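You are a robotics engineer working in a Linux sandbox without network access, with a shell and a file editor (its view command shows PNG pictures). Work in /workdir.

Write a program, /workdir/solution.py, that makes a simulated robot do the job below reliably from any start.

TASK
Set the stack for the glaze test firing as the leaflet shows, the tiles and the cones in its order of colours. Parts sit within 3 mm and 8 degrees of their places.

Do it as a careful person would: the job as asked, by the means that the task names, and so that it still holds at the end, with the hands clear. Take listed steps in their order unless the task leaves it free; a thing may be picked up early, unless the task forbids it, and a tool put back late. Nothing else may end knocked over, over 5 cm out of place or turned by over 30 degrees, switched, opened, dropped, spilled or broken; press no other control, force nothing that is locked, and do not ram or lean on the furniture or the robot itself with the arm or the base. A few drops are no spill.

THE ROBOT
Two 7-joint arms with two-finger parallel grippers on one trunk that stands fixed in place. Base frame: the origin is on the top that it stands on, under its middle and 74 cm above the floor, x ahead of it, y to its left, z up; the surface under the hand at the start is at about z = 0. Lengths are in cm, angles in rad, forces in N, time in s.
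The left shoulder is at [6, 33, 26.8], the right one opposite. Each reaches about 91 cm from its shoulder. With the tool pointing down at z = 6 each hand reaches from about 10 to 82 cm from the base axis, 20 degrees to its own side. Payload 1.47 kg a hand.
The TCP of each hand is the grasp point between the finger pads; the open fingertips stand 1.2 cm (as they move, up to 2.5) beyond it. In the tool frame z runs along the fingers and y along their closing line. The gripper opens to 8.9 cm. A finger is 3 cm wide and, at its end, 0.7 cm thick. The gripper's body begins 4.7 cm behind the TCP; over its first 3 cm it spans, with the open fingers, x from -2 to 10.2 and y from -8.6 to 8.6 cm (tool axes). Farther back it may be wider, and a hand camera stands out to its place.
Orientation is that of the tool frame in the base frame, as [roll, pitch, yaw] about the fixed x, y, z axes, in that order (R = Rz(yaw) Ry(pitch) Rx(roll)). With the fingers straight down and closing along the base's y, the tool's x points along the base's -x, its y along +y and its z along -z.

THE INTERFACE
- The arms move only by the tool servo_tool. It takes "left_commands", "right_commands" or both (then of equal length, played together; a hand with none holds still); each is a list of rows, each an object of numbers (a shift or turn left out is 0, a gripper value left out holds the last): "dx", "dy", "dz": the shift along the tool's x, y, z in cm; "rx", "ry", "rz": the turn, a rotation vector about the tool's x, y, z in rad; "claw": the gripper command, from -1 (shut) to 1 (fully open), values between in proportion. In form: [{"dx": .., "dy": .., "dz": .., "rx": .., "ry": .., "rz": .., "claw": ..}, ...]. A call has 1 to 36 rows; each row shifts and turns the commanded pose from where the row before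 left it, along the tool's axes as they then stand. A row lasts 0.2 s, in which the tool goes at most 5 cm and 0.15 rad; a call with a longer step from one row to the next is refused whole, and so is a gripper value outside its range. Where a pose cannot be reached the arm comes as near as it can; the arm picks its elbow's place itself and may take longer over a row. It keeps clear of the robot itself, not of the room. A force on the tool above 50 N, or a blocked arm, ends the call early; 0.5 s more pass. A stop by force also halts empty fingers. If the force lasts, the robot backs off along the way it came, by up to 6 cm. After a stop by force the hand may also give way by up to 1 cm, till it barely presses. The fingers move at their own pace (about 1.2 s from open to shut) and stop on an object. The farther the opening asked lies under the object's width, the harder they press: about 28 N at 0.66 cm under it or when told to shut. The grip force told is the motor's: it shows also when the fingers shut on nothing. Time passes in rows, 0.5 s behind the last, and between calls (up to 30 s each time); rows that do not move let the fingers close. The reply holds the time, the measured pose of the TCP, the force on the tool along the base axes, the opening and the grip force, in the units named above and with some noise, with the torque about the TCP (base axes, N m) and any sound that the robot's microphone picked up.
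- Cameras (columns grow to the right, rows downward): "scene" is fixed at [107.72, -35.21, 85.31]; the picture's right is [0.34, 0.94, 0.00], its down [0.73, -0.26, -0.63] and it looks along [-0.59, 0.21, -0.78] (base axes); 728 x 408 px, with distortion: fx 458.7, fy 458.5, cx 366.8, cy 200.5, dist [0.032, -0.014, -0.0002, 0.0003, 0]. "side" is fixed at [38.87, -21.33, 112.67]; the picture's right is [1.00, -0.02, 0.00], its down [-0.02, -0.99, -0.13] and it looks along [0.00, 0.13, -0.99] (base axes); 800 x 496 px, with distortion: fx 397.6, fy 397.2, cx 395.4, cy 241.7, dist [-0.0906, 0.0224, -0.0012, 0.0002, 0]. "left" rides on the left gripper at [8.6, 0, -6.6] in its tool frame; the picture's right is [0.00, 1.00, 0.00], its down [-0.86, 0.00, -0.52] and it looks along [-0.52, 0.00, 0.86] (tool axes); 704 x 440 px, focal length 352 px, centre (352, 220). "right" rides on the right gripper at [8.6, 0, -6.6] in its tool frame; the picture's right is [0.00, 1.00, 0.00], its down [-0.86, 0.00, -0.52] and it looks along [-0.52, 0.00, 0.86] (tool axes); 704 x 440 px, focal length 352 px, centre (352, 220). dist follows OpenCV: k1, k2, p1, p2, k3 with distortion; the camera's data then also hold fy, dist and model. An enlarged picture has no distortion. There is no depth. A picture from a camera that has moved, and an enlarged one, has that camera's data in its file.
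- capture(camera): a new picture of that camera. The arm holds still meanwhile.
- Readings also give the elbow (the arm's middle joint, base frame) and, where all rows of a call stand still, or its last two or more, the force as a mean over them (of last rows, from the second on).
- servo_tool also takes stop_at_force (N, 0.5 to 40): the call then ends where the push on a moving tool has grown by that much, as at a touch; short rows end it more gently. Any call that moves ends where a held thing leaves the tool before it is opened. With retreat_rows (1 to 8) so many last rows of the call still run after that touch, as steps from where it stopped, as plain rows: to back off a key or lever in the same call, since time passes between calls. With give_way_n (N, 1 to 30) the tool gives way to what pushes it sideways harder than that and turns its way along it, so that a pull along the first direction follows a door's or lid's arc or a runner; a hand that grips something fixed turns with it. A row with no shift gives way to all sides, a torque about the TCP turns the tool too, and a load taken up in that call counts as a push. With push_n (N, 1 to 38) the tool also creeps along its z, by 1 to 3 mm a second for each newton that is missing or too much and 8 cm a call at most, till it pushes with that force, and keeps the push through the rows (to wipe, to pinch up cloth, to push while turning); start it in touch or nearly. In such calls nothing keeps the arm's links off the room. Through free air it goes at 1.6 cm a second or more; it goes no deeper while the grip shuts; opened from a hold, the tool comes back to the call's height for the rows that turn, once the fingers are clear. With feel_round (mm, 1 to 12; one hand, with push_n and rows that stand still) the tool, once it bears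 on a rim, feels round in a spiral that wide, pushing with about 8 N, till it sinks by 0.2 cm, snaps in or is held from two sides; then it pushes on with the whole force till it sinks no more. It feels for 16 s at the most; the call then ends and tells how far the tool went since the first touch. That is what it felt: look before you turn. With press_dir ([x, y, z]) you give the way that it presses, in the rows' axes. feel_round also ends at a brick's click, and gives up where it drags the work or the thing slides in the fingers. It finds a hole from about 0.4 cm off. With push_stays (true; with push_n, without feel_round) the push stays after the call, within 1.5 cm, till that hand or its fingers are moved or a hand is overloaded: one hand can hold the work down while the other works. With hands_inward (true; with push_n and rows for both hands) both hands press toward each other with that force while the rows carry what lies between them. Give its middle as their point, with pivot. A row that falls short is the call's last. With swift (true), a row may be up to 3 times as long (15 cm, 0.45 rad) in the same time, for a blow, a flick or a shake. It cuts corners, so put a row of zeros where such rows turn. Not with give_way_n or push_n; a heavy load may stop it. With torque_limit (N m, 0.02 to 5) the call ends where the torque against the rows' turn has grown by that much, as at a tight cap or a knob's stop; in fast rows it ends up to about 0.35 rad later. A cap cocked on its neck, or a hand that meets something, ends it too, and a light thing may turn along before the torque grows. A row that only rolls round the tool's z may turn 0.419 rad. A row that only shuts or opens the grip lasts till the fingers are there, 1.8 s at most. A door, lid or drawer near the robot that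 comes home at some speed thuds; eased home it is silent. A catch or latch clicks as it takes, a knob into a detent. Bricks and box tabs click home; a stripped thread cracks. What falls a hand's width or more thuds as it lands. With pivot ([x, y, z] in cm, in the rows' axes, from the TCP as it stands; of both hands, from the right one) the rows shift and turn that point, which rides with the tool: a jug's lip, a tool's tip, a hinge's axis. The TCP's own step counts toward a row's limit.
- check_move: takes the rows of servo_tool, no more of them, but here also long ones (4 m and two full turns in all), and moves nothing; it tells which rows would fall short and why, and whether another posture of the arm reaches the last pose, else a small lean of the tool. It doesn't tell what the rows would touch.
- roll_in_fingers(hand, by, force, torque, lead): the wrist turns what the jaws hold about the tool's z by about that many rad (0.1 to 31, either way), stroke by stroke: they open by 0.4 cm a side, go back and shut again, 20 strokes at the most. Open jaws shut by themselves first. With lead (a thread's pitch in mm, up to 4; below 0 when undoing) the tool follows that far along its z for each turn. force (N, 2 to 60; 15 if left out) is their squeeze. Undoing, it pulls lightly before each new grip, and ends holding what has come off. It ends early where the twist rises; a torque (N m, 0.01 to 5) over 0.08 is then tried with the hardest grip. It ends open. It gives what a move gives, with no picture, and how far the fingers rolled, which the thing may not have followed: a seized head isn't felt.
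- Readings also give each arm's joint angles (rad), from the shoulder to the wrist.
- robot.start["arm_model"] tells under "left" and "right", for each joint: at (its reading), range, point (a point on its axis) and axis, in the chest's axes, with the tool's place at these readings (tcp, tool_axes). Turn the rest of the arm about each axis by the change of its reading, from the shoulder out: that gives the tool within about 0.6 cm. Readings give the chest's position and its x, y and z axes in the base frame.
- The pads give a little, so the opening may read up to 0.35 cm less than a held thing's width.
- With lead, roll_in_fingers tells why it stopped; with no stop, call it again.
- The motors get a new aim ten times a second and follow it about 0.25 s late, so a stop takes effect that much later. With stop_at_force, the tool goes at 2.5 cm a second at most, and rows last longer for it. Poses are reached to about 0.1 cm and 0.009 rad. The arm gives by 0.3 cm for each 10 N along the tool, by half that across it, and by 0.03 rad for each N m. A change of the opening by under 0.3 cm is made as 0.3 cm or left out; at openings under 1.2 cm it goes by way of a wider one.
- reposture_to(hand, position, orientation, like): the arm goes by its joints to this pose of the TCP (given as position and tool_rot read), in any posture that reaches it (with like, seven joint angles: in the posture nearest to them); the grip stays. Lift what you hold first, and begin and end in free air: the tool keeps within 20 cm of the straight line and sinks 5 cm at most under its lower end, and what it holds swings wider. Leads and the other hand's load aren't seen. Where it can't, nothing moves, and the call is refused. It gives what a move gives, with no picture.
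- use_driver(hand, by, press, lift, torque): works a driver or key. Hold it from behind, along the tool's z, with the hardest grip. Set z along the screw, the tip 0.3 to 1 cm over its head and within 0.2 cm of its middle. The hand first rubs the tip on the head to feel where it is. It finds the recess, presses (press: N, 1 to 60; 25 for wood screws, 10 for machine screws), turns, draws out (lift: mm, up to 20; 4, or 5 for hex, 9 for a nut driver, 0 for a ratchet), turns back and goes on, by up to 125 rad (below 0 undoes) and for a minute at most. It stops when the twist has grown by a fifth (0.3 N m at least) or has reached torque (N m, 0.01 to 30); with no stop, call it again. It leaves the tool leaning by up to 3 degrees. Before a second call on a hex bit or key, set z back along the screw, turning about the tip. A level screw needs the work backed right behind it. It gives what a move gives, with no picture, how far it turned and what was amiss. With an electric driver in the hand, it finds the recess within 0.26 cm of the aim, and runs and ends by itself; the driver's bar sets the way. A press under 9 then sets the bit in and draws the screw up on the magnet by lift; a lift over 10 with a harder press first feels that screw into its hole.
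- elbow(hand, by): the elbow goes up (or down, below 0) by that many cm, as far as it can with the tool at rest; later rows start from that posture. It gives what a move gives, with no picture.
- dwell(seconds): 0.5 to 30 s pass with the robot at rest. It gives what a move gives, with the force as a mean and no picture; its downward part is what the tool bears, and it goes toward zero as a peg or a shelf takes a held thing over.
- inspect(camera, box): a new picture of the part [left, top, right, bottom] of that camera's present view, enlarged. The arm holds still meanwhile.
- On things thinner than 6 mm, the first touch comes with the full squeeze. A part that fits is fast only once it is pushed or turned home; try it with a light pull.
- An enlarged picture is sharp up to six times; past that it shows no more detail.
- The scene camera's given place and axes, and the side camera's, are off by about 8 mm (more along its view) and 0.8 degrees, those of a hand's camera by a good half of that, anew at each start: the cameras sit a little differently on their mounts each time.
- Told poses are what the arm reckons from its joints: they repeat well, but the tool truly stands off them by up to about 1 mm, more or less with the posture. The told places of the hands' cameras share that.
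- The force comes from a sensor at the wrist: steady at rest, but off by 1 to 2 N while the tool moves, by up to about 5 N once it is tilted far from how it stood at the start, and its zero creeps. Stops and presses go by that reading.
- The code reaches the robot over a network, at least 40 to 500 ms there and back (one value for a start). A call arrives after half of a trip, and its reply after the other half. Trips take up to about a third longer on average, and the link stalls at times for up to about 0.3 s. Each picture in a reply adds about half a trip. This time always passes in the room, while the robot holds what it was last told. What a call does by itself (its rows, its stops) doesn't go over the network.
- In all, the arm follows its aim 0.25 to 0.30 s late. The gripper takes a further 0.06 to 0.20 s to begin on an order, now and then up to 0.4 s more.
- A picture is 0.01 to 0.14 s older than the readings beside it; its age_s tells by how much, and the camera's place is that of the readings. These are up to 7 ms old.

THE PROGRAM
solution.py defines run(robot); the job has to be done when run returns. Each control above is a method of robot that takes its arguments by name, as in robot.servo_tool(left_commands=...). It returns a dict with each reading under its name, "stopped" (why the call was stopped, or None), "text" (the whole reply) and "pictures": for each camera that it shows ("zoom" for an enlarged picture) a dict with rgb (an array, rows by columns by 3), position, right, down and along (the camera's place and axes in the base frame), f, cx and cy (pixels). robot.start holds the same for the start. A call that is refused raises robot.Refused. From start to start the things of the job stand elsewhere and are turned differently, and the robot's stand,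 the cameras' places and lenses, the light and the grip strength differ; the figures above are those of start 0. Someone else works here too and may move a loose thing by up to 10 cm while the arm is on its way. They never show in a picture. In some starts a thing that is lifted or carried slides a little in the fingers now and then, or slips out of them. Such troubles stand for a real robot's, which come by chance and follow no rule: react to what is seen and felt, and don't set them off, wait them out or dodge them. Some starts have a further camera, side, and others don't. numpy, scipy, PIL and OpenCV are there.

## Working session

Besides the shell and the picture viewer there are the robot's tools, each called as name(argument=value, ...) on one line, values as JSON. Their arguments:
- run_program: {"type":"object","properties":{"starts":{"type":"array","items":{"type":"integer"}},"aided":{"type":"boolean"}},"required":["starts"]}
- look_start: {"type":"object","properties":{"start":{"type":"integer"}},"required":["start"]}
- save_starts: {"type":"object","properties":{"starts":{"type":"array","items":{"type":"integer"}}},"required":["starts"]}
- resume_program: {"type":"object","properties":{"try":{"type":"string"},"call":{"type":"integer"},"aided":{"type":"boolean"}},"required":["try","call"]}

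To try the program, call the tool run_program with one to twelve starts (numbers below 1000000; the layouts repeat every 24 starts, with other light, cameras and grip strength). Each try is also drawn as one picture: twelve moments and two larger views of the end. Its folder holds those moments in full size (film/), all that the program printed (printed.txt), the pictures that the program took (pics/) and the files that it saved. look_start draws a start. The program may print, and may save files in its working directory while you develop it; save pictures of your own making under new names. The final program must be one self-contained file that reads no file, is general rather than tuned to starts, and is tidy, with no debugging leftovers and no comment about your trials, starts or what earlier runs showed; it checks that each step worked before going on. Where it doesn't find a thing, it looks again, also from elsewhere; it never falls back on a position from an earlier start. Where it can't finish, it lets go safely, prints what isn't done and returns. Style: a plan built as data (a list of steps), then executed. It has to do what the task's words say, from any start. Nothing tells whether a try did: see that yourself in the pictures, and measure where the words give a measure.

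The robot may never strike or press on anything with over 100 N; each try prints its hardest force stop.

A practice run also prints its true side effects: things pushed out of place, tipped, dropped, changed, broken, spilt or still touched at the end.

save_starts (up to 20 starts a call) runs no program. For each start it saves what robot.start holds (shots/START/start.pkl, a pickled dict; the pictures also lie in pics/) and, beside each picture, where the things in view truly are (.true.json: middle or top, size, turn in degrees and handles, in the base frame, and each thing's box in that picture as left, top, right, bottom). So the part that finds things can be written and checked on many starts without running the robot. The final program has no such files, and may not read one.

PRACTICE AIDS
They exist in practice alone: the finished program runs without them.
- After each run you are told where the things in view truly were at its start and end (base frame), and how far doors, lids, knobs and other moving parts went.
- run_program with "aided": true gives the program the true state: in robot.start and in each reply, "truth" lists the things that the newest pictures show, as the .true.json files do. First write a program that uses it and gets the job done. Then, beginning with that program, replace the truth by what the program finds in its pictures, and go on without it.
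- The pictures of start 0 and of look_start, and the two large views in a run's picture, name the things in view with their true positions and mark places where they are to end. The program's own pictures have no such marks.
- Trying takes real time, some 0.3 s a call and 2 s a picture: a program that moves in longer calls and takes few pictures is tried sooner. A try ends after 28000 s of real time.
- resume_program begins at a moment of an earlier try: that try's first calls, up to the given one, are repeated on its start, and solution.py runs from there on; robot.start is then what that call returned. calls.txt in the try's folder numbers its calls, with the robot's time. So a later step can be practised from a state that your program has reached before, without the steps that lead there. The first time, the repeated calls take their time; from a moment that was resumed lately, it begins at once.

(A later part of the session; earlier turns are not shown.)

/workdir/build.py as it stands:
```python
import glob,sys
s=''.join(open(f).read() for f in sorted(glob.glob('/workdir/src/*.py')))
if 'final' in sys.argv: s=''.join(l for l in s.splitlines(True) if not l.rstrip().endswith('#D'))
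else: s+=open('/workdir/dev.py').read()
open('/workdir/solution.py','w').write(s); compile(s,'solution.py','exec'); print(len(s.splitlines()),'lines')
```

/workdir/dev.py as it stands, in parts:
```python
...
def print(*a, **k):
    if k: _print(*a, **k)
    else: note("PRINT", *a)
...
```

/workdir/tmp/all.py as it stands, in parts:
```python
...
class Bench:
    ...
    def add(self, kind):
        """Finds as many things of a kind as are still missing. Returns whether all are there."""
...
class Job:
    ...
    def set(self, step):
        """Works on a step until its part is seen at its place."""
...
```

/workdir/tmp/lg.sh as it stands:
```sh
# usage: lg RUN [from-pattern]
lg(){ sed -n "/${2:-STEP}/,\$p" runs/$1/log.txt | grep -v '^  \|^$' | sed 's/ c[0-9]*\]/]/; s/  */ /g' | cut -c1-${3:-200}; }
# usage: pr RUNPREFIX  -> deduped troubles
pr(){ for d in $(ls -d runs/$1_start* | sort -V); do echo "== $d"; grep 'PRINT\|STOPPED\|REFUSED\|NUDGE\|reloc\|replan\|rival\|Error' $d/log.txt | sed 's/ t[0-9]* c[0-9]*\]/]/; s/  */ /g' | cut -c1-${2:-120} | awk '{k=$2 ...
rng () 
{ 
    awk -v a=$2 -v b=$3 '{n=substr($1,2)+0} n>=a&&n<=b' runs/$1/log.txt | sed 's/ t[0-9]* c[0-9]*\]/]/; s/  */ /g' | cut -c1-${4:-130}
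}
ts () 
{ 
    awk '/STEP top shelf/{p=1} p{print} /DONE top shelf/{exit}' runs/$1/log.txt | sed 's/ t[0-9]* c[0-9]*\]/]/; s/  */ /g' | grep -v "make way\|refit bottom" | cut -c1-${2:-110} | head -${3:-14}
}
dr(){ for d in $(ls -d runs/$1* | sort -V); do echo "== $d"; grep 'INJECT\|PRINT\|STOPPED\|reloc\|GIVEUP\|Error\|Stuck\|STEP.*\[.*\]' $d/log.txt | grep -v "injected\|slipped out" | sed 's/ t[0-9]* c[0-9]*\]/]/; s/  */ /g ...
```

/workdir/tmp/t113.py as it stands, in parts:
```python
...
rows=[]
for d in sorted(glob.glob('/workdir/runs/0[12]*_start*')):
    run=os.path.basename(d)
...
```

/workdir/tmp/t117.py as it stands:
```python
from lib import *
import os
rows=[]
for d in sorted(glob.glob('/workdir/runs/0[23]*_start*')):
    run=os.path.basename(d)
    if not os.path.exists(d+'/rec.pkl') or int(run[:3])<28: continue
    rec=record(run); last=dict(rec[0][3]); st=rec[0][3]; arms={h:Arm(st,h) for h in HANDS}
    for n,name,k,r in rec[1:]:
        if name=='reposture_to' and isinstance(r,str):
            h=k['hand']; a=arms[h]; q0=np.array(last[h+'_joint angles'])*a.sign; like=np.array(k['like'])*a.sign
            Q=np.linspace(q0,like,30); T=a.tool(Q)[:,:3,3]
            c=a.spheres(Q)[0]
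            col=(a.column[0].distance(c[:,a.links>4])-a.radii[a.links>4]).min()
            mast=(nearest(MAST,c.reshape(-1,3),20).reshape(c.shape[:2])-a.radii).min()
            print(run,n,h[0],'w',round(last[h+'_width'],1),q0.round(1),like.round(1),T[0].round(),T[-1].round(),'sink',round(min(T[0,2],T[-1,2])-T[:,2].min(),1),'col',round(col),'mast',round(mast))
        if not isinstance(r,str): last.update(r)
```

```bash
cd /workdir; . tmp/lg.sh; pr 033 130 12 | grep -v NUDGE; cd tmp; python fin.py 033 | cut -c1-200; python t77.py 033 | cut -c1-200
```

```text
== runs/033_start144
[210] PRINT prop 3: the prop is not where it was.
[224] relocated prop [-0. -0.1 0. ] 1.0 ERR[-0.04 0. -0.08] 0.0
[400] REFUSED reposture_to it found no way there; nothing moved
[503] PRINT The stack is set as the leaflet shows it.
== runs/033_start145
[435] PRINT The stack is set as the leaflet shows it.
== runs/033_start146
[132] rival 0.75 85 [4.11 3.87] ERR[ 0.06 0.19 -0.08] 0.0
[132] replan 5.635369277729769 0.0 0.7058322608084708
[412] REFUSED reposture_to it found no way there; nothing moved
[413] PRINT pink cone: the right arm does not get there.
[483] PRINT The stack is set as the leaflet shows it.
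== runs/033_start147
[317] REFUSED reposture_to it found no way there; nothing moved
[460] PRINT The stack is set as the leaflet shows it.
== runs/033_start148
[390] REFUSED reposture_to it found no way there; nothing moved
[396] PRINT grey cone: the right arm does not get there.
[468] PRINT The stack is set as the leaflet shows it.
== runs/033_start149
[150] rival 0.62 60 [-4.69 1.38] ERR[ 0.12 0.11 -0.08] 0.0
[150] replan 4.9039805425440255 0.0 0.705836811934347
[427] PRINT The stack is set as the leaflet shows it.
== runs/033_start150
[480] PRINT The stack is set as the leaflet shows it.
== runs/033_start151
[436] PRINT The stack is set as the leaflet shows it.
== runs/033_start152
[417] replan 0.15793393602591202 0.236964310579562 0.3353868065514405
[512] PRINT The stack is set as the leaflet shows it.
== runs/033_start153
[266] PRINT top shelf: the left arm would have no room.
[472] PRINT The stack is set as the leaflet shows it.
== runs/033_start154
[184] rival 0.59 135 [-0.02 0.01] ERR[ 0.02 0.13 -0.08] 0.0
[529] PRINT The stack is set as the leaflet shows it.
== runs/033_start155
[266] REFUSED reposture_to it found no way there; nothing moved
[414] PRINT The stack is set as the leaflet shows it.
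start144 set 0.15 tile 0.15 prop 0.10 ext 0.11 top 0.00 plq 0.08 plq/t 0.08 cone 0.22
start145 set 0.02 tile 0.13 prop 0.15 ext 0.25 top 0.10 plq 0.18/2 plq/t 0.13/2 cone 0.22/2
start146 set 0.16 tile 0.16 prop 0.10 ext 0.16 top 0.10 plq 0.17 plq/t 0.07 cone 0.28
start147 set 0.06 tile 0.08 prop 0.08 ext 0.08 top 0.00 plq 0.12 plq/t 0.12 cone 0.17
start148 set 0.01 tile 0.10 prop 0.15 ext 0.22 top 0.10 plq 0.13 plq/t 0.04 cone 0.12
start149 set 0.10 tile 0.13 prop 0.12 ext 0.18 top 0.00 plq 0.05 plq/t 0.05 cone 0.08
start150 set 0.00 tile 0.13 prop 0.05 ext 0.15 top 0.20 plq 0.14 plq/t 0.07 cone 0.21
start151 set 0.00 tile 0.10 prop 0.20 ext 0.20 top 0.00 plq 0.05 plq/t 0.05 cone 0.06
start152 set 0.05 tile 0.08 prop 0.13 ext 0.12 top 0.10 plq 0.09 plq/t 0.02 cone 0.15
start153 set 0.00 tile 0.10 prop 0.14 ext 0.10 top 0.10 plq 0.10 plq/t 0.00 cone 0.09
start154 set 0.00 tile 0.10 prop 0.14 ext 0.14 top 0.10 plq 0.10 plq/t 0.07 cone 0.12
start155 set 0.05 tile 0.12 prop 0.18 ext 0.28 top 0.10 plq 0.01 plq/t 0.09 cone 0.09
033_start144 [] refused [(400, 15), (401, 15), (402, 15)]
033_start146 [] refused [(412, 52), (413, 25), (413, 26), (413, 22), (413, 29), (413, 30)]
033_start147 [] refused [(317, 11)]
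033_start148 [] refused [(390, 40), (390, 41), (396, 43), (396, 31), (396, 36), (396, 42), (396, 40)]
033_start155 [] refused [(266, 38)]
```

```bash
cd /workdir && . tmp/lg.sh; cd tmp; python t106.py 033 032 | tail -12 | cut -c1-200; sed -i 's/int(run\[:3\])<28/int(run[:3])<33/' t117.py; python t117.py | sed 's/  */ /g; s/\. / /g; s/\.]/]/g; s/033_start//' | cut -c1-170; cd ..; rng 033_start148 389 402 | grep -v "^\[[0-9]*\] *\(refit\|in hand\|track\)"; rng 033_start146 411 418
```

```text
ext2    18 mean [-0.01  0.01] std [0.07 0.09] worst [(0.22, '33:148'), (0.21, '33:155'), (0.17, '33:150')]
green   18 mean [-0.01  0.02] std [0.06 0.04] worst [(0.16, '33:144'), (0.13, '33:148'), (0.13, '33:146')]
grey    18 mean [ 0.05 -0.01] std [0.09 0.06] worst [(0.24, '32:134'), (0.19, '32:124'), (0.18, '33:147')]
pink    18 mean [0.05 0.01] std [0.07 0.08] worst [(0.22, '33:145'), (0.18, '32:124'), (0.17, '33:146')]
plq     18 mean [0.05 0.02] std [0.07 0.06] worst [(0.16, '33:145'), (0.16, '32:134'), (0.14, '32:124')]
prop0   18 mean [ 0.02 -0.  ] std [0.05 0.07] worst [(0.14, '32:134'), (0.14, '33:153'), (0.14, '33:145')]
prop1   18 mean [0.02 0.02] std [0.06 0.05] worst [(0.14, '33:151'), (0.12, '33:155'), (0.12, '33:148')]
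prop2   18 mean [-0.    0.01] std [0.07 0.08] worst [(0.2, '32:124'), (0.16, '33:151'), (0.15, '32:134')]
red     18 mean [ 0.01 -0.01] std [0.06 0.05] worst [(0.12, '33:148'), (0.12, '33:154'), (0.12, '33:146')]
set     18 mean [-0.    0.01] std [0.05 0.04] worst [(0.16, '33:144'), (0.13, '33:146'), (0.08, '32:139')]
top     18 mean [0.04 0.03] std [0.05 0.05] worst [(0.15, '33:150'), (0.14, '32:141'), (0.11, '33:155')]
yellow  18 mean [ 0.06 -0.  ] std [0.08 0.1 ] worst [(0.24, '33:146'), (0.22, '33:145'), (0.21, '32:141')]
144 400 l w 1.6 [-0.5 1 0.1 1.1 0.8 0.6 1.8] [-0.6 0.6 0.2 1.4 -0.7 1.6 -0.9] [79 -0 12] [44 -8 23] sink 0.5 col 34 mast 8
144 401 l w 1.6 [-0.5 0.8 0.1 1.1 0.2 1 0.9] [-0.6 0.6 0.2 1.4 -0.7 1.6 -0.9] [72 6 15] [44 -8 23] sink 0.6 col 34 mast 8
144 402 l w 1.6 [-0.6 0.8 0.2 1.1 0.2 1.4 0.3] [-0.6 0.6 0.2 1.4 -0.7 1.6 -0.9] [65 6 15] [44 -8 23] sink 0.2 col 34 mast 8
146 412 r w 1.6 [ 1.6 1.1 -1.9 2.6 0.8 1.3 1.7] [ 1.4 0.1 -1.4 2.3 -0.2 1.4 1.3] [ 31 -44 14] [ 35 -39 14] sink 2.2 col 10 mast 3
146 413 r w 1.6 [ 1.6 0.8 -1.5 2.4 0.2 1.5 1.8] [ 1.7 -0 -0.9 2.2 -0.3 1.6 1.3] [ 30 -37 14] [ 34 -18 20] sink 0.2 col 14 mast 3
146 413 r w 1.6 [ 1.6 0.8 -1.5 2.4 0.2 1.5 1.8] [ 1.7 -0.1 -0.9 2.2 -0.4 1.6 1.8] [ 30 -37 14] [ 33 -19 20] sink 0.3 col 14 mast 3
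146 413 r w 1.6 [ 1.6 0.8 -1.5 2.4 0.2 1.5 1.8] [ 1.8 -0.1 -0.8 2.1 -0.4 1.7 1.7] [ 30 -37 14] [ 30 -13 23] sink 0.3 col 14 mast 3
146 413 r w 1.6 [ 1.6 0.8 -1.5 2.4 0.2 1.5 1.8] [ 1.6 -0.2 -0.9 2.3 -0.6 1.3 1.9] [ 30 -37 14] [ 38 -20 17] sink 1.3 col 14 mast 3
146 413 r w 1.6 [ 1.6 0.8 -1.5 2.4 0.2 1.5 1.8] [ 1.6 -0.5 -0.7 2.3 -0.4 1.4 1.5] [ 30 -37 14] [ 30 -10 25] sink 1.9 col 14 mast 3
147 317 r w 3.6 [-0.7 0.1 1.2 2 -0.6 1.8 -0.4] [-0.4 0.7 2 2.3 -1.1 1.6 -0.9] [ 42 -30 28] [25 3 22] sink 1.6 col 19 mast 7
148 390 r w 1.6 [ 0.6 1.2 -1.9 2.6 0.8 1.4 1.7] [ 0.8 0.1 -1.1 2.1 -0.3 1.8 2.2] [ 12 -59 14] [ 30 -48 23] sink 1.8 col 10 mast 9
148 390 r w 1.6 [ 0.6 1.2 -1.9 2.6 0.8 1.4 1.7] [ 0.9 -0.1 -1.1 2.2 -0.2 1.8 2.4] [ 12 -59 14] [ 30 -42 21] sink 2.5 col 10 mast 9
148 396 r w 1.6 [ 2.2 0.5 -2.1 2.3 0.2 1.9 1.3] [ 1.5 -0.2 -1.3 2.2 0 2 1.7] [ 24 -29 24] [ 26 -27 25] sink 2.0 col 10 mast 2
148 396 r w 1.6 [ 2.2 0.5 -2.1 2.3 0.2 1.9 1.3] [ 1.5 -0.3 -0.9 2.3 -0.3 1.9 2.3] [ 24 -29 24] [ 28 -27 23] sink 2.5 col 9 mast 2
148 396 r w 1.6 [ 2.2 0.5 -2.1 2.3 0.2 1.9 1.3] [ 1.5 -0.2 -1 2.3 -0.2 2.1 2.1] [ 24 -29 24] [ 21 -31 26] sink 1.8 col 6 mast 2
148 396 r w 1.6 [ 2.2 0.5 -2.1 2.3 0.2 1.9 1.3] [ 1.2 -0.3 -0.9 2.4 -0.2 1.8 2.2] [ 24 -29 24] [ 22 -30 20] sink 1.5 col 7 mast 2
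148 396 r w 1.6 [ 2.2 0.5 -2.1 2.3 0.2 1.9 1.3] [ 1.3 -0.2 -1 2.2 -0.4 1.9 1.7] [ 24 -29 24] [ 31 -34 23] sink 2.3 col 10 mast 2
155 266 r w 0.9 [-1.7 0.9 1.1 2.4 0.6 1.2 -0.8] [-1.3 0.7 1.3 2.8 1.5 0.9 -1.4] [ 42 -27 16] [29 -4 15] sink 0.0 col 6 mast 14
[389] memorise [ 0. -0.03 0.01] [ 0.006 0. -0. ] ERR[ 0.12 -0.12 0.13] -0.7
[390] put right 13 2 
[390] REFUSED reposture_to it found no way there; nothing moved
[390] REFUSED reposture_to it found no way there; nothing moved
[396] PRINT grey cone: the right arm does not get there.
[396] put right 53 2 
[396] REFUSED reposture_to it found no way there; nothing moved
[396] REFUSED reposture_to it found no way there; nothing moved
[396] REFUSED reposture_to it found no way there; nothing moved
[396] REFUSED reposture_to it found no way there; nothing moved
[396] REFUSED reposture_to it found no way there; nothing moved
[396] PRINT grey cone: the right arm does not get there.
[396] put right 7 3 table
[396] make way left 1
[401] memorise [-0. -0.01 0. ] [-0.003 -0. -0.001] ERR[0.08 0. 0.29] -1.2
[401] hover 0 [1.78 0.77]
[411] memorise [-0. -0.03 -0. ] [-0.001 -0. -0. ] ERR[-0.07 0.06 0.03] -1.6
[412] put right 14 3 
[412] REFUSED reposture_to it found no way there; nothing moved
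[413] REFUSED reposture_to it found no way there; nothing moved
[413] REFUSED reposture_to it found no way there; nothing moved
[413] REFUSED reposture_to it found no way there; nothing moved
[413] REFUSED reposture_to it found no way there; nothing moved
[413] PRINT pink cone: the right arm does not get there.
[413] put right 54 2 
[413] REFUSED reposture_to it found no way there; nothing moved
[417] in hand [0.92, 0.87, 0.86, 0.85, 0.84, 0.82, 0.8] [-0. 0. 0.] [ 0. -0. 0.] ERR[0.03 0.01 0.01] -0.7
[417] memorise [-0.07 0.01 -0.02] [-0.001 -0. 0. ] ERR[-0.04 0.01 0.02] -0.7
[417] refit top shelf 0.97 92 [-0.06 0.04] ERR[ 0. -0.09 -0.05] 0.2
[417] refit plaque 0.88 140 [-0.01 -0.04] ERR[ 0.03 -0.05 0. ] -0.5
[417] hover 0 [ 1.8 -0.23]
```

```bash
cd /workdir/tmp && sed -i "s#runs/0\[12\]\*_start#runs/0[123]*_start#" t113.py && python t113.py | head -4 && cat > t119.py <<'E'
import pickle,numpy as np
rows=[r for r in pickle.load(open('repos.pkl','rb')) if r['like'][3]<2.8 and r['like'][5]>0]
seen=set(); R=[]
for r in rows:
    k=(r['run'],r['n'],bool(r['ref']))
    if k not in seen: R.append(r); seen.add(k)
L=np.array([r['like'] for r in R]); ref=np.array([bool(r['ref']) for r in R]); dq=np.array([0 if r['ref'] or r['stop'] else abs(r['q1'][2]-r['like'][2]) for r in R])
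for a,b in zip([0,.1,.2,.3,.45,.6],[.1,.2,.3,.45,.6,2]):
    out=[]
    for c,d in zip([0,.4,.7,1,1.5],[.4,.7,1,1.5,4]):
        k=(abs(L[:,1])>=a)&(abs(L[:,1])<b)&(abs(L[:,2])>=c)&(abs(L[:,2])<d)
        out.append(f"{ref[k].sum()}/{k.sum()} d{np.percentile(dq[k],90) if k.any() else 0:.2f}")
    print(a,b,out)
E
python t119.py
```

```text
++ 15391 refused 209 [(1, 4827), (2, 948), (3, 180), (4, 67), (6, 47), (10, 29)]
+- 21 refused 0 [(1, 3), (2, 1), (3, 1), (4, 1), (6, 1), (10, 1)]
-+ 28 refused 1 [(1, 8), (2, 2), (3, 1), (4, 0), (6, 0), (10, 0)]
-- 72 refused 8 [(1, 7), (2, 2), (3, 1), (4, 1), (6, 1), (10, 1)]
0 0.1 ['0/204 d0.15', '1/130 d0.18', '2/63 d0.16', '2/82 d0.11', '1/56 d0.15']
0.1 0.2 ['1/277 d0.08', '2/180 d0.08', '1/138 d0.08', '2/104 d0.09', '3/76 d0.12']
0.2 0.3 ['0/293 d0.05', '0/209 d0.06', '1/155 d0.07', '0/140 d0.08', '0/115 d0.11']
0.3 0.45 ['0/511 d0.05', '2/362 d0.06', '0/285 d0.07', '0/306 d0.06', '0/225 d0.08']
0.45 0.6 ['5/536 d0.05', '1/376 d0.06', '20/341 d0.06', '1/466 d0.06', '3/367 d0.06']
0.6 2 ['12/1140 d0.04', '0/747 d0.05', '18/933 d0.06', '19/2630 d0.06', '20/3698 d0.04']
```

```bash
cd /workdir && python build.py final && python tmp/lint.py && cp solution.py tmp/final_v2.py && diff tmp/final_v1.py solution.py | grep '^>' | cut -c1-110; sed -n 1,34p solution.py
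```

```text
2758 lines
unused globals ['_', 'run']
stored only set()
long []
2759 lines
> # The elbow and the wrist are kept bent to one side; else the robot may swing to another posture.
> LEAST_BENDS = (0.2, 0.1)
>         self.limits[[3, 5], 0] = LEAST_BENDS
> def settle(thing, views, others, trust=0.0):
>     """Fits a thing's edges, also with the turns that its colours may not tell apart.
> 
>     Turned end for end, it has to show better by the trust that is put in its present pose.
>     """
>         results.append((support[trial].share - trust * (turn == np.pi), support[trial], trial.pose))
>     _, support, thing.pose = max(results, key=lambda result: result[0])
>         good = np.ones(len(starts), bool)
>             fine = ((length(tcp - a - along.clip(0, 1)[:, None] * (b - a)) < 14)
>                     & (tcp[:, 2] > np.minimum(a[:, 2], b[:, 2]) - 2.5) & (self.lean(tools) < 0.2))
>               & (sag(self.arm, q) < max(0, *sag(self.arm, ends)))]
>     return np.abs(q[:, 1]) - np.where(wrist > elbow + 12, 0.8, 1.2)
>     return (arm.room_in_joints(q) > 0.25) & (sag(arm, q) < 0)
>     """About how many seconds a move between postures takes."""
>     return 1.2 * change.any(-1) + 0.8 * change.max(-1) + 0.5 * change @ (1, 1, 0.8, 0.8, 0.5, 0.5, 0.1)
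>     def shun(self, leg):
>         """Makes the station at the end of a leg a last resort."""
>         self.shunned.append((leg.hand, leg.station.empty[0]))
> 
>         pairs = [(station.cost + 2 * travel_time(station.loaded_posture, begin), station)
>                  for station in self.stations(goal, hand, grip)]
>         support, found = max(((settle(trial, views, others, 0.2), trial) for trial in (found, unmoved)),
>         self.replanned = set()      # things that were once found off their planned station
>                 if thing in self.replanned:
>                     self.bench.shun(leg)
>                 self.replanned.add(thing)
>             self.bench.shun(self.leg)
"""Sets the stack for the glaze test firing, as the leaflet shows it.

The hand cameras survey the table and are calibrated on the marked shelf. Each part is
then found again from close by, gripped, measured in the fingers, set down under a force
guard and checked in a last picture. Lengths are in cm, angles in rad; a pose is a 4 x 4
matrix in the base frame.
"""
import contextlib
import copy
import functools
import itertools
from collections import namedtuple

import cv2
import numpy as np
from scipy.ndimage import gaussian_filter1d
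from scipy.spatial import ConvexHull, cKDTree
from scipy.spatial.transform import Rotation

HANDS = ("left", "right")


def other_hand(hand):
    return HANDS[hand == "left"]


class Trouble(Exception):
    """A step did not go as planned."""


class Stuck(Exception):
    """A step has failed in spite of all retries."""
```

run_program(starts=[156,157,158,159,160,161,162,163,164,165,166,167])

```text
start 156: the program ran to its end; ended at 897 s after 448 calls; force stops 0; side effects: none; picture: runs/034_start156/film.png
truly, at the start (base frame, cm): marked bottom shelf middle [35.2, 0.0, 0.8], turned 89.0 degrees; spigot prop middle [30.7, 38.7, 3.0], turned -128.0 degrees; prop extension middle [14.0, -4.4, 1.4], turned -172.0 degrees; spigot prop middle [19.5, 32.6, 3.0], turned -14.0 degrees; prop extension middle [24.8, 50.4, 1.4], turned 109.0 degrees; spigot prop middle [55.9, 35.0, 3.0], turned 66.0 degrees; prop extension middle [22.4, 9.0, 1.4], turned -84.0 degrees; slotted tile setter middle [19.6, 16.5, 1.0], turned -178.0 degrees; blue trial tile middle [42.9, 23.6, 3.6], turned -83.0 degrees; green trial tile middle [43.6, 17.9, 3.6], turned -83.0 degrees; red trial tile middle [42.2, 29.4, 3.6], turned -83.0 degrees; thin top shelf middle [36.9, -25.3, 3.3], turned -100.0 degrees; cone plaque middle [26.3, -51.6, 0.8], turned -176.0 degrees; yellow witness cone middle [12.0, -40.7, 3.0], turned 111.0 degrees; pink witness cone middle [10.7, -11.6, 3.0], turned -151.0 degrees; grey witness cone middle [21.7, -12.8, 3.0], turned 6.0 degrees
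truly, at the end (base frame, cm): marked bottom shelf middle [35.2, 0.0, 0.8], turned 89.0 degrees; spigot prop middle [41.5, 8.2, 4.6], turned -114.0 degrees; prop extension middle [41.2, -8.5, 8.0], turned 157.0 degrees; spigot prop middle [29.1, 0.2, 4.6], turned 31.0 degrees; prop extension middle [41.4, 8.2, 8.0], turned 92.0 degrees; spigot prop middle [41.2, -8.4, 4.6], turned -10.0 degrees; prop extension middle [29.1, 0.2, 8.0], turned -85.0 degrees; slotted tile setter middle [35.4, 0.0, 2.6], turned -91.0 degrees; blue trial tile middle [35.3, -4.8, 5.2], turned -91.0 degrees; green trial tile middle [35.4, 0.1, 5.2], turned -91.0 degrees; red trial tile middle [35.5, 4.9, 5.2], turned -91.0 degrees; thin top shelf middle [35.2, 0.1, 9.9], turned -91.0 degrees; cone plaque middle [38.7, -2.1, 11.1], turned 89.0 degrees; yellow witness cone middle [38.7, -5.3, 13.9], turned 90.0 degrees; pink witness cone middle [38.7, -2.1, 13.9], turned 91.0 degrees; grey witness cone middle [38.8, 1.1, 13.9], turned 89.0 degrees
The stack is set as the leaflet shows it.

start 157: the program ran to its end; ended at 1062 s after 437 calls; force stops 0; side effects: none; picture: runs/034_start157/film.png
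truly, at the start (base frame, cm): marked bottom shelf middle [45.9, 3.8, 0.8], turned 90.0 degrees; spigot prop middle [55.7, -18.6, 3.0], turned 21.0 degrees; prop extension middle [21.3, 6.0, 1.4], turned 44.0 degrees; spigot prop middle [29.9, -18.1, 3.0], turned -158.0 degrees; prop extension middle [3.8, -7.6, 1.4], turned -103.0 degrees; spigot prop middle [13.1, -10.6, 3.0], turned 24.0 degrees; prop extension middle [19.9, -4.0, 1.4], turned -162.0 degrees; slotted tile setter middle [30.0, 11.7, 1.0], turned 77.0 degrees; blue trial tile middle [15.1, 16.3, 3.6], turned 0.0 degrees; green trial tile middle [20.9, 16.3, 3.6], turned 0.0 degrees; red trial tile middle [9.3, 16.3, 3.6], turned 0.0 degrees; thin top shelf middle [68.0, 5.7, 3.3], turned -6.0 degrees; cone plaque middle [42.2, -14.0, 0.8], turned 9.0 degrees; yellow witness cone middle [66.4, -25.2, 3.0], turned 68.0 degrees; pink witness cone middle [63.3, -19.9, 3.0], turned 81.0 degrees; grey witness cone middle [84.0, 3.5, 3.0], turned 14.0 degrees
truly, at the end (base frame, cm): marked bottom shelf middle [45.9, 3.8, 0.8], turned 90.0 degrees; spigot prop middle [52.2, -4.4, 4.6], turned 37.0 degrees; prop extension middle [39.6, 3.8, 8.0], turned 14.0 degrees; spigot prop middle [39.7, 3.8, 4.6], turned -112.0 degrees; prop extension middle [52.1, 12.2, 8.0], turned -163.0 degrees; spigot prop middle [52.1, 12.2, 4.6], turned 99.0 degrees; prop extension middle [52.2, -4.5, 8.0], turned 108.0 degrees; slotted tile setter middle [46.1, 3.9, 2.6], turned 90.0 degrees; blue trial tile middle [46.1, -1.0, 5.2], turned 90.0 degrees; green trial tile middle [46.2, 3.9, 5.2], turned 90.0 degrees; red trial tile middle [46.1, 8.8, 5.2], turned 90.0 degrees; thin top shelf middle [46.0, 3.9, 9.9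], turned 90.0 degrees; cone plaque middle [49.5, 1.8, 11.1], turned 90.0 degrees; yellow witness cone middle [49.4, -1.4, 13.9], turned 90.0 degrees; pink witness cone middle [49.6, 1.9, 13.9], turned 90.0 degrees; grey witness cone middle [50.0, 5.2, 13.9], turned -31.0 degrees
The stack is set as the leaflet shows it.

start 158: the program ran to its end; ended at 918 s after 457 calls; force stops 0; side effects: none; picture: runs/034_start158/film.png
truly, at the start (base frame, cm): marked bottom shelf middle [57.7, -7.7, 0.8], turned -77.0 degrees; spigot prop middle [41.4, -11.3, 3.0], turned 109.0 degrees; prop extension middle [51.5, 15.6, 1.4], turned -152.0 degrees; spigot prop middle [30.1, 6.2, 3.0], turned 90.0 degrees; prop extension middle [35.2, 22.1, 1.4], turned -67.0 degrees; spigot prop middle [21.3, -9.7, 3.0], turned -119.0 degrees; prop extension middle [26.9, -0.6, 1.4], turned 74.0 degrees; slotted tile setter middle [19.7, 22.7, 1.0], turned 106.0 degrees; blue trial tile middle [35.5, 14.5, 3.6], turned 0.0 degrees; green trial tile middle [41.3, 14.5, 3.6], turned 0.0 degrees; red trial tile middle [29.7, 14.5, 3.6], turned 0.0 degrees; thin top shelf middle [88.9, 7.9, 3.3], turned -5.0 degrees; cone plaque middle [61.3, 16.0, 0.8], turned 143.0 degrees; yellow witness cone middle [86.1, -19.4, 3.0], turned 56.0 degrees; pink witness cone middle [71.3, -21.2, 3.0], turned -90.0 degrees; grey witness cone middle [72.3, 5.4, 3.0], turned -118.0 degrees
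truly, at the end (base frame, cm): marked bottom shelf middle [57.7, -7.7, 0.8], turned -77.0 degrees; spigot prop middle [63.7, -6.4, 4.6], turned 107.0 degrees; prop extension middle [63.7, -6.4, 8.0], turned -170.0 degrees; spigot prop middle [49.9, -1.0, 4.6], turned 72.0 degrees; prop extension middle [53.5, -17.2, 8.0], turned -145.0 degrees; spigot prop middle [53.4, -17.2, 4.6], turned -122.0 degrees; prop extension middle [49.9, -1.0, 8.0], turned 42.0 degrees; slotted tile setter middle [57.5, -7.7, 2.6], turned 103.0 degrees; blue trial tile middle [56.4, -2.9, 5.2], turned -77.0 degrees; green trial tile middle [57.4, -7.7, 5.2], turned -77.0 degrees; red trial tile middle [58.6, -12.5, 5.2], turned -78.0 degrees; thin top shelf middle [57.7, -7.8, 9.9], turned -78.0 degrees; cone plaque middle [53.8, -6.6, 11.1], turned -77.0 degrees; yellow witness cone middle [52.7, -3.3, 13.9], turned 42.0 degrees; pink witness cone middle [53.8, -6.6, 13.9], turned -77.0 degrees; grey witness cone middle [54.2, -10.0, 13.9], turned 163.0 degrees
The stack is set as the leaflet shows it.

start 159: the program ran to its end; ended at 826 s after 451 calls; force stops 0; side effects: none; picture: runs/034_start159/film.png
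truly, at the start (base frame, cm): marked bottom shelf middle [33.8, 1.4, 0.8], turned 178.0 degrees; spigot prop middle [24.1, 16.0, 3.0], turned 129.0 degrees; prop extension middle [32.9, 48.7, 1.4], turned -155.0 degrees; spigot prop middle [30.7, 29.8, 3.0], turned 96.0 degrees; prop extension middle [15.5, 9.1, 1.4], turned -113.0 degrees; spigot prop middle [23.8, 30.9, 3.0], turned 85.0 degrees; prop extension middle [56.0, 19.7, 1.4], turned -158.0 degrees; slotted tile setter middle [37.6, 25.9, 1.0], turned -84.0 degrees; blue trial tile middle [45.7, 22.4, 3.6], turned -95.0 degrees; green trial tile middle [45.3, 16.6, 3.6], turned -95.0 degrees; red trial tile middle [46.2, 28.1, 3.6], turned -95.0 degrees; thin top shelf middle [35.3, -22.5, 3.3], turned -93.0 degrees; cone plaque middle [5.9, -14.3, 0.8], turned 128.0 degrees; yellow witness cone middle [16.1, -39.1, 3.0], turned 69.0 degrees; pink witness cone middle [18.1, -24.5, 3.0], turned -123.0 degrees; grey witness cone middle [24.4, -46.4, 3.0], turned -92.0 degrees
truly, at the end (base frame, cm): marked bottom shelf middle [33.8, 1.4, 0.8], turned 178.0 degrees; spigot prop middle [33.7, -4.7, 4.6], turned 68.0 degrees; prop extension middle [25.7, 7.8, 8.0], turned 173.0 degrees; spigot prop middle [42.3, 7.4, 4.6], turned 80.0 degrees; prop extension middle [33.8, -4.7, 8.0], turned -159.0 degrees; spigot prop middle [25.7, 7.8, 4.6], turned 113.0 degrees; prop extension middle [42.4, 7.4, 8.0], turned 171.0 degrees; slotted tile setter middle [33.7, 1.6, 2.6], turned -2.0 degrees; blue trial tile middle [38.6, 1.4, 5.2], turned 179.0 degrees; green trial tile middle [33.7, 1.5, 5.2], turned 178.0 degrees; red trial tile middle [28.8, 1.7, 5.2], turned 178.0 degrees; thin top shelf middle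 [33.8, 1.4, 9.9], turned 178.0 degrees; cone plaque middle [35.9, 5.0, 11.1], turned 178.0 degrees; yellow witness cone middle [38.9, 5.3, 13.9], turned 59.0 degrees; pink witness cone middle [36.0, 5.0, 13.9], turned 178.0 degrees; grey witness cone middle [33.0, 5.5, 13.9], turned -62.0 degrees
The stack is set as the leaflet shows it.

start 160: the program ran to its end; ended at 861 s after 456 calls; force stops 0; side effects: none; picture: runs/034_start160/film.png
truly, at the start (base frame, cm): marked bottom shelf middle [60.8, -0.6, 0.8], turned 1.0 degrees; spigot prop middle [40.5, -9.7, 3.0], turned -176.0 degrees; prop extension middle [55.5, -13.9, 1.4], turned 100.0 degrees; spigot prop middle [25.6, -15.2, 3.0], turned 11.0 degrees; prop extension middle [50.1, -19.9, 1.4], turned -56.0 degrees; spigot prop middle [20.6, 3.2, 3.0], turned -139.0 degrees; prop extension middle [42.6, -17.0, 1.4], turned -126.0 degrees; slotted tile setter middle [40.6, -3.3, 1.0], turned 1.0 degrees; blue trial tile middle [40.0, 13.6, 3.6], turned 2.0 degrees; green trial tile middle [45.8, 13.8, 3.6], turned 2.0 degrees; red trial tile middle [34.2, 13.3, 3.6], turned 2.0 degrees; thin top shelf middle [88.0, 4.8, 3.3], turned 1.0 degrees; cone plaque middle [65.3, 12.5, 0.8], turned 6.0 degrees; yellow witness cone middle [76.3, -20.4, 3.0], turned -41.0 degrees; pink witness cone middle [89.1, -16.9, 3.0], turned 52.0 degrees; grey witness cone middle [56.5, -20.7, 3.0], turned 91.0 degrees
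truly, at the end (base frame, cm): marked bottom shelf middle [60.8, -0.6, 0.8], turned 1.0 degrees; spigot prop middle [60.8, 5.6, 4.6], turned -145.0 degrees; prop extension middle [60.8, 5.7, 8.0], turned 116.0 degrees; spigot prop middle [52.7, -6.9, 4.6], turned 56.0 degrees; prop extension middle [52.7, -6.9, 8.0], turned -40.0 degrees; spigot prop middle [69.3, -6.7, 4.6], turned 102.0 degrees; prop extension middle [69.3, -6.7, 8.0], turned -66.0 degrees; slotted tile setter middle [60.9, -0.8, 2.6], turned 1.0 degrees; blue trial tile middle [56.0, -0.9, 5.2], turned 1.0 degrees; green trial tile middle [60.9, -0.8, 5.2], turned 1.0 degrees; red trial tile middle [65.8, -0.7, 5.2], turned 1.0 degrees; thin top shelf middle [60.9, -0.6, 9.9], turned 1.0 degrees; cone plaque middle [59.0, -4.3, 11.1], turned 1.0 degrees; yellow witness cone middle [55.7, -4.4, 13.9], turned 1.0 degrees; pink witness cone middle [59.1, -4.3, 13.9], turned 1.0 degrees; grey witness cone middle [62.0, -4.6, 13.9], turned 121.0 degrees
The stack is set as the leaflet shows it.

start 161: the program ran to its end; ended at 925 s after 436 calls; force stops 0; side effects: none; picture: runs/034_start161/film.png
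truly, at the start (base frame, cm): marked bottom shelf middle [34.2, -3.4, 0.8], turned -175.0 degrees; spigot prop middle [15.6, -14.0, 3.0], turned -15.0 degrees; prop extension middle [51.3, 35.6, 1.4], turned 160.0 degrees; spigot prop middle [20.1, 19.7, 3.0], turned -105.0 degrees; prop extension middle [19.4, 11.5, 1.4], turned -112.0 degrees; spigot prop middle [26.6, 40.5, 3.0], turned -160.0 degrees; prop extension middle [31.3, 29.8, 1.4], turned 91.0 degrees; slotted tile setter middle [38.1, 20.3, 1.0], turned -77.0 degrees; blue trial tile middle [46.3, 17.9, 3.6], turned -86.0 degrees; green trial tile middle [46.7, 12.1, 3.6], turned -86.0 degrees; red trial tile middle [45.9, 23.7, 3.6], turned -86.0 degrees; thin top shelf middle [37.5, -31.5, 3.3], turned -90.0 degrees; cone plaque middle [32.8, -52.3, 0.8], turned -156.0 degrees; yellow witness cone middle [4.8, -17.1, 3.0], turned 105.0 degrees; pink witness cone middle [32.7, -16.6, 3.0], turned 106.0 degrees; grey witness cone middle [22.4, -21.5, 3.0], turned -174.0 degrees
truly, at the end (base frame, cm): marked bottom shelf middle [34.2, -3.4, 0.8], turned -175.0 degrees; spigot prop middle [34.8, -9.5, 4.6], turned -10.0 degrees; prop extension middle [25.4, 2.0, 8.0], turned 121.0 degrees; spigot prop middle [41.8, 3.6, 4.6], turned -55.0 degrees; prop extension middle [34.8, -9.5, 8.0], turned 164.0 degrees; spigot prop middle [25.4, 2.0, 4.6], turned -139.0 degrees; prop extension middle [41.8, 3.6, 8.0], turned 66.0 degrees; slotted tile setter middle [34.2, -3.2, 2.6], turned 5.0 degrees; blue trial tile middle [39.1, -2.8, 5.2], turned -175.0 degrees; green trial tile middle [34.2, -3.2, 5.2], turned -175.0 degrees; red trial tile middle [29.3, -3.7, 5.2], turned -175.0 degrees; thin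 top shelf middle [34.2, -3.4, 9.9], turned -175.0 degrees; cone plaque middle [35.8, 0.3, 11.1], turned -175.0 degrees; yellow witness cone middle [39.2, 1.0, 13.9], turned -54.0 degrees; pink witness cone middle [35.8, 0.3, 13.9], turned -175.0 degrees; grey witness cone middle [32.6, 0.1, 13.9], turned -174.0 degrees
The stack is set as the leaflet shows it.

start 162: the program ran to its end; ended at 1125 s after 580 calls; force stops 0; side effects: none; picture: runs/034_start162/film.png
truly, at the start (base frame, cm): marked bottom shelf middle [52.8, 4.2, 0.8], turned 4.0 degrees; spigot prop middle [34.8, -19.4, 3.0], turned 56.0 degrees; prop extension middle [9.3, 9.8, 1.4], turned -153.0 degrees; spigot prop middle [7.7, -8.4, 3.0], turned -153.0 degrees; prop extension middle [19.1, -4.0, 1.4], turned -46.0 degrees; spigot prop middle [25.2, 25.1, 3.0], turned 56.0 degrees; prop extension middle [16.1, -16.9, 1.4], turned 13.0 degrees; slotted tile setter middle [26.0, 4.7, 1.0], turned 18.0 degrees; blue trial tile middle [26.4, 13.6, 3.6], turned -7.0 degrees; green trial tile middle [32.2, 12.8, 3.6], turned -7.0 degrees; red trial tile middle [20.7, 14.3, 3.6], turned -7.0 degrees; thin top shelf middle [77.5, 9.1, 3.3], turned -4.0 degrees; cone plaque middle [67.6, -18.8, 0.8], turned -46.0 degrees; yellow witness cone middle [71.5, -30.0, 3.0], turned -175.0 degrees; pink witness cone middle [88.4, -14.0, 3.0], turned 161.0 degrees; grey witness cone middle [72.6, -7.5, 3.0], turned 35.0 degrees
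truly, at the end (base frame, cm): marked bottom shelf middle [52.8, 4.2, 0.8], turned 4.0 degrees; spigot prop middle [45.1, -2.5, 4.6], turned 76.0 degrees; prop extension middle [61.6, -1.3, 8.0], turned 151.0 degrees; spigot prop middle [61.6, -1.2, 4.6], turned -28.0 degrees; prop extension middle [52.4, 10.5, 8.0], turned -147.0 degrees; spigot prop middle [52.4, 10.5, 4.6], turned 15.0 degrees; prop extension middle [45.2, -2.5, 8.0], turned 62.0 degrees; slotted tile setter middle [52.8, 4.0, 2.6], turned 5.0 degrees; blue trial tile middle [47.9, 3.5, 5.2], turned 5.0 degrees; green trial tile middle [52.8, 4.0, 5.2], turned 5.0 degrees; red trial tile middle [57.7, 4.5, 5.2], turned 5.0 degrees; thin top shelf middle [53.0, 4.4, 9.9], turned 4.0 degrees; cone plaque middle [51.3, 0.6, 11.1], turned 6.0 degrees; yellow witness cone middle [48.3, -0.1, 13.9], turned -115.0 degrees; pink witness cone middle [51.5, 0.1, 13.9], turned -114.0 degrees; grey witness cone middle [54.4, 0.8, 13.9], turned 6.0 degrees
The stack is set as the leaflet shows it.

start 163: the program ran to its end; ended at 901 s after 451 calls; force stops 0; side effects: none; picture: runs/034_start163/film.png
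truly, at the start (base frame, cm): marked bottom shelf middle [49.2, 7.3, 0.8], turned 0.0 degrees; spigot prop middle [30.9, 0.6, 3.0], turned 104.0 degrees; prop extension middle [17.1, -2.8, 1.4], turned -8.0 degrees; spigot prop middle [22.3, 31.7, 3.0], turned -6.0 degrees; prop extension middle [2.7, -11.4, 1.4], turned 179.0 degrees; spigot prop middle [17.5, -8.0, 3.0], turned 79.0 degrees; prop extension middle [28.2, 22.9, 1.4], turned 76.0 degrees; slotted tile setter middle [17.0, 5.5, 1.0], turned 162.0 degrees; blue trial tile middle [24.5, 15.3, 3.6], turned -1.0 degrees; green trial tile middle [30.3, 15.2, 3.6], turned -1.0 degrees; red trial tile middle [18.7, 15.5, 3.6], turned -1.0 degrees; thin top shelf middle [79.1, 7.1, 3.3], turned -17.0 degrees; cone plaque middle [64.4, -25.0, 0.8], turned -57.0 degrees; yellow witness cone middle [64.6, -3.8, 3.0], turned -92.0 degrees; pink witness cone middle [53.3, -19.1, 3.0], turned -173.0 degrees; grey witness cone middle [68.8, -12.8, 3.0], turned 81.0 degrees
truly, at the end (base frame, cm): marked bottom shelf middle [49.2, 7.3, 0.8], turned 0.0 degrees; spigot prop middle [49.3, 13.5, 4.6], turned 76.0 degrees; prop extension middle [40.9, 1.0, 8.0], turned -52.0 degrees; spigot prop middle [57.6, 1.0, 4.6], turned -16.0 degrees; prop extension middle [57.6, 1.0, 8.0], turned 29.0 degrees; spigot prop middle [40.9, 1.0, 4.6], turned 154.0 degrees; prop extension middle [49.4, 13.5, 8.0], turned 61.0 degrees; slotted tile setter middle [49.2, 7.1, 2.6], turned 180.0 degrees; blue trial tile middle [44.3, 7.1, 5.2], turned 0.0 degrees; green trial tile middle [49.2, 7.0, 5.2], turned 0.0 degrees; red trial tile middle [54.1, 7.1, 5.2], turned 0.0 degrees; thin top shelf middle [49.2, 7.3, 9.9], turned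 180.0 degrees; cone plaque middle [47.2, 3.6, 11.1], turned 1.0 degrees; yellow witness cone middle [44.2, 3.2, 13.9], turned -120.0 degrees; pink witness cone middle [47.3, 3.2, 13.9], turned -119.0 degrees; grey witness cone middle [50.1, 3.3, 13.9], turned 122.0 degrees
The stack is set as the leaflet shows it.

start 164: the program ran to its end; ended at 977 s after 525 calls; force stops 0; side effects: none; picture: runs/034_start164/film.png
truly, at the start (base frame, cm): marked bottom shelf middle [30.4, 9.1, 0.8], turned -92.0 degrees; spigot prop middle [14.2, -0.2, 3.0], turned -168.0 degrees; prop extension middle [39.2, 48.8, 1.4], turned 17.0 degrees; spigot prop middle [46.2, 2.2, 3.0], turned -50.0 degrees; prop extension middle [43.9, 32.6, 1.4], turned 0.0 degrees; spigot prop middle [13.4, 43.0, 3.0], turned 40.0 degrees; prop extension middle [17.2, 30.8, 1.4], turned -172.0 degrees; slotted tile setter middle [26.3, 49.3, 1.0], turned -61.0 degrees; blue trial tile middle [36.7, 33.5, 3.6], turned -85.0 degrees; green trial tile middle [37.2, 27.7, 3.6], turned -85.0 degrees; red trial tile middle [36.2, 39.2, 3.6], turned -85.0 degrees; thin top shelf middle [38.6, -22.4, 3.3], turned -87.0 degrees; cone plaque middle [37.7, -38.2, 0.8], turned 161.0 degrees; yellow witness cone middle [22.9, -43.4, 3.0], turned 117.0 degrees; pink witness cone middle [32.3, -4.9, 3.0], turned 13.0 degrees; grey witness cone middle [18.2, -23.4, 3.0], turned 96.0 degrees
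truly, at the end (base frame, cm): marked bottom shelf middle [30.4, 9.1, 0.8], turned -92.0 degrees; spigot prop middle [24.7, 17.5, 4.6], turned 145.0 degrees; prop extension middle [23.9, 1.0, 8.0], turned -60.0 degrees; spigot prop middle [36.8, 8.8, 4.6], turned -36.0 degrees; prop extension middle [36.8, 8.8, 8.0], turned -32.0 degrees; spigot prop middle [23.8, 1.1, 4.6], turned 8.0 degrees; prop extension middle [24.7, 17.5, 8.0], turned -155.0 degrees; slotted tile setter middle [30.3, 9.0, 2.6], turned -93.0 degrees; blue trial tile middle [30.5, 13.9, 5.2], turned -92.0 degrees; green trial tile middle [30.2, 9.1, 5.2], turned -93.0 degrees; red trial tile middle [30.1, 4.2, 5.2], turned -93.0 degrees; thin top shelf middle [30.5, 8.9, 9.9], turned -93.0 degrees; cone plaque middle [27.0, 11.2, 11.1], turned -92.0 degrees; yellow witness cone middle [26.7, 14.2, 13.9], turned 148.0 degrees; pink witness cone middle [26.6, 11.5, 13.9], turned 28.0 degrees; grey witness cone middle [26.9, 7.9, 13.9], turned -93.0 degrees
The stack is set as the leaflet shows it.

start 165: the program ran to its end; ended at 934 s after 409 calls; force stops 0; side effects: none; picture: runs/034_start165/film.png
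truly, at the start (base frame, cm): marked bottom shelf middle [40.0, 0.5, 0.8], turned 0.0 degrees; spigot prop middle [39.5, -14.4, 3.0], turned 48.0 degrees; prop extension middle [14.8, -4.1, 1.4], turned 153.0 degrees; spigot prop middle [30.5, -25.0, 3.0], turned 52.0 degrees; prop extension middle [-3.9, -11.1, 1.4], turned 76.0 degrees; spigot prop middle [24.8, -0.7, 3.0], turned 13.0 degrees; prop extension middle [4.2, -8.4, 1.4], turned 138.0 degrees; slotted tile setter middle [2.3, -19.8, 1.0], turned 8.0 degrees; blue trial tile middle [14.2, 10.9, 3.6], turned 8.0 degrees; green trial tile middle [20.0, 11.7, 3.6], turned 8.0 degrees; red trial tile middle [8.5, 10.0, 3.6], turned 8.0 degrees; thin top shelf middle [67.8, 7.6, 3.3], turned -17.0 degrees; cone plaque middle [47.1, -27.2, 0.8], turned -75.0 degrees; yellow witness cone middle [34.9, -12.1, 3.0], turned -2.0 degrees; pink witness cone middle [49.7, 15.5, 3.0], turned 80.0 degrees; grey witness cone middle [82.6, 5.0, 3.0], turned -16.0 degrees
truly, at the end (base frame, cm): marked bottom shelf middle [40.0, 0.5, 0.8], turned 0.0 degrees; spigot prop middle [31.7, -5.6, 4.6], turned 63.0 degrees; prop extension middle [39.9, 6.7, 8.0], turned 108.0 degrees; spigot prop middle [48.2, -5.6, 4.6], turned 81.0 degrees; prop extension middle [48.2, -5.6, 8.0], turned -59.0 degrees; spigot prop middle [40.0, 6.7, 4.6], turned -17.0 degrees; prop extension middle [31.6, -5.6, 8.0], turned 78.0 degrees; slotted tile setter middle [40.0, 0.3, 2.6], turned -180.0 degrees; blue trial tile middle [35.1, 0.3, 5.2], turned 0.0 degrees; green trial tile middle [40.0, 0.2, 5.2], turned 0.0 degrees; red trial tile middle [44.9, 0.3, 5.2], turned 1.0 degrees; thin top shelf middle [40.0, 0.5, 9.9], turned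 0.0 degrees; cone plaque middle [38.0, -3.1, 11.1], turned 0.0 degrees; yellow witness cone middle [34.8, -3.1, 13.9], turned -1.0 degrees; pink witness cone middle [37.7, -3.5, 13.9], turned 120.0 degrees; grey witness cone middle [82.6, 5.0, 3.0], turned -16.0 degrees
grey cone: no way to reach the grey cone.
grey cone: no way to reach the grey cone.
grey cone: no way to reach the grey cone.
grey cone: no way to reach the grey cone.
grey cone: no way to reach the grey cone.
grey cone: no way to reach the grey cone.
grey cone: no way to reach the grey cone.
grey cone: no way to reach the grey cone.
Stopped: the grey cone could not be set. Not done: grey cone, check of the plaque, cup, check of the upper level, taking the hands clear.

start 166: the program ran to its end; ended at 816 s after 469 calls; force stops 0; side effects: none; picture: runs/034_start166/film.png
truly, at the start (base frame, cm): marked bottom shelf middle [34.6, 9.4, 0.8], turned -93.0 degrees; spigot prop middle [20.9, 13.4, 3.0], turned 1.0 degrees; prop extension middle [16.2, 38.2, 1.4], turned 178.0 degrees; spigot prop middle [27.9, 32.4, 3.0], turned -149.0 degrees; prop extension middle [20.2, 22.3, 1.4], turned -74.0 degrees; spigot prop middle [33.2, 51.3, 3.0], turned 147.0 degrees; prop extension middle [41.1, 48.6, 1.4], turned 81.0 degrees; slotted tile setter middle [36.4, 33.0, 1.0], turned -110.0 degrees; blue trial tile middle [48.6, 32.5, 3.6], turned -92.0 degrees; green trial tile middle [48.4, 26.7, 3.6], turned -92.0 degrees; red trial tile middle [48.8, 38.3, 3.6], turned -92.0 degrees; thin top shelf middle [38.2, -16.6, 3.3], turned -105.0 degrees; cone plaque middle [46.9, -31.2, 0.8], turned 60.0 degrees; yellow witness cone middle [9.6, -20.2, 3.0], turned -45.0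 degrees; pink witness cone middle [22.5, -1.0, 3.0], turned -84.0 degrees; grey witness cone middle [15.5, -9.2, 3.0], turned -54.0 degrees
truly, at the end (base frame, cm): marked bottom shelf middle [34.6, 9.4, 0.8], turned -93.0 degrees; spigot prop middle [40.9, 9.0, 4.6], turned -33.0 degrees; prop extension middle [28.9, 18.0, 8.0], turned -155.0 degrees; spigot prop middle [29.0, 18.0, 4.6], turned -138.0 degrees; prop extension middle [40.9, 9.1, 8.0], turned 12.0 degrees; spigot prop middle [28.0, 1.5, 4.6], turned 84.0 degrees; prop extension middle [28.0, 1.5, 8.0], turned 17.0 degrees; slotted tile setter middle [34.4, 9.4, 2.6], turned -94.0 degrees; blue trial tile middle [34.7, 14.2, 5.2], turned -93.0 degrees; green trial tile middle [34.5, 9.4, 5.2], turned -94.0 degrees; red trial tile middle [34.1, 4.5, 5.2], turned -94.0 degrees; thin top shelf middle [34.7, 9.4, 9.9], turned -94.0 degrees; cone plaque middle [31.1, 11.7, 11.1], turned -93.0 degrees; yellow witness cone middle [31.3, 14.8, 13.9], turned -92.0 degrees; pink witness cone middle [30.7, 11.4, 13.9], turned 147.0 degrees; grey witness cone middle [30.5, 8.6, 13.9], turned 28.0 degrees
cup: the cup is not where it was.
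The stack is set as the leaflet shows it.

start 167: the program ran to its end; ended at 1068 s after 529 calls; force stops 0; side effects: none; picture: runs/034_start167/film.png
truly, at the start (base frame, cm): marked bottom shelf middle [37.2, -21.0, 0.8], turned -46.0 degrees; spigot prop middle [19.0, -26.7, 3.0], turned 70.0 degrees; prop extension middle [9.1, -6.8, 1.4], turned -41.0 degrees; spigot prop middle [2.8, 12.5, 3.0], turned 108.0 degrees; prop extension middle [2.0, -12.0, 1.4], turned -118.0 degrees; spigot prop middle [15.6, -15.9, 3.0], turned -58.0 degrees; prop extension middle [29.8, 18.7, 1.4], turned 156.0 degrees; slotted tile setter middle [19.1, -6.4, 1.0], turned -42.0 degrees; blue trial tile middle [22.8, 0.9, 3.6], turned -57.0 degrees; green trial tile middle [25.9, -4.0, 3.6], turned -57.0 degrees; red trial tile middle [19.7, 5.8, 3.6], turned -57.0 degrees; thin top shelf middle [60.6, -35.3, 3.3], turned -43.0 degrees; cone plaque middle [72.1, -48.0, 0.8], turned 36.0 degrees; yellow witness cone middle [40.7, -39.6, 3.0], turned -75.0 degrees; pink witness cone middle [33.1, -34.7, 3.0], turned -46.0 degrees; grey witness cone middle [42.3, -55.7, 3.0], turned 29.0 degrees
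truly, at the end (base frame, cm): marked bottom shelf middle [37.2, -21.0, 0.8], turned -46.0 degrees; prop extension middle [41.6, -16.5, 8.0], turned -26.0 degrees; spigot prop middle [38.7, -31.1, 4.6], turned -163.0 degrees; prop extension middle [27.0, -19.3, 8.0], turned -135.0 degrees; spigot prop middle [27.0, -19.4, 4.6], turned -73.0 degrees; prop extension middle [38.6, -31.1, 8.0], turned 110.0 degrees; slotted tile setter middle [37.1, -21.0, 2.6], turned -46.0 degrees; blue trial tile middle [33.7, -17.5, 5.2], turned -46.0 degrees; green trial tile middle [37.1, -21.0, 5.2], turned 134.0 degrees; red trial tile middle [40.6, -24.5, 5.2], turned -46.0 degrees; thin top shelf middle [37.2, -20.9, 9.9], turned -46.0 degrees; cone plaque middle [33.2, -22.0, 11.1], turned -45.0 degrees; yellow witness cone middle [30.9, -19.7, 13.9], turned -45.0 degrees; pink witness cone middle [33.0, -22.4, 13.9], turned -165.0 degrees; grey witness cone middle [34.9, -24.3, 13.9], turned 75.0 degrees; trial cup middle [40.7, -20.3, 13.0], turned 6.0 degrees
The stack is set as the leaflet shows it.
```

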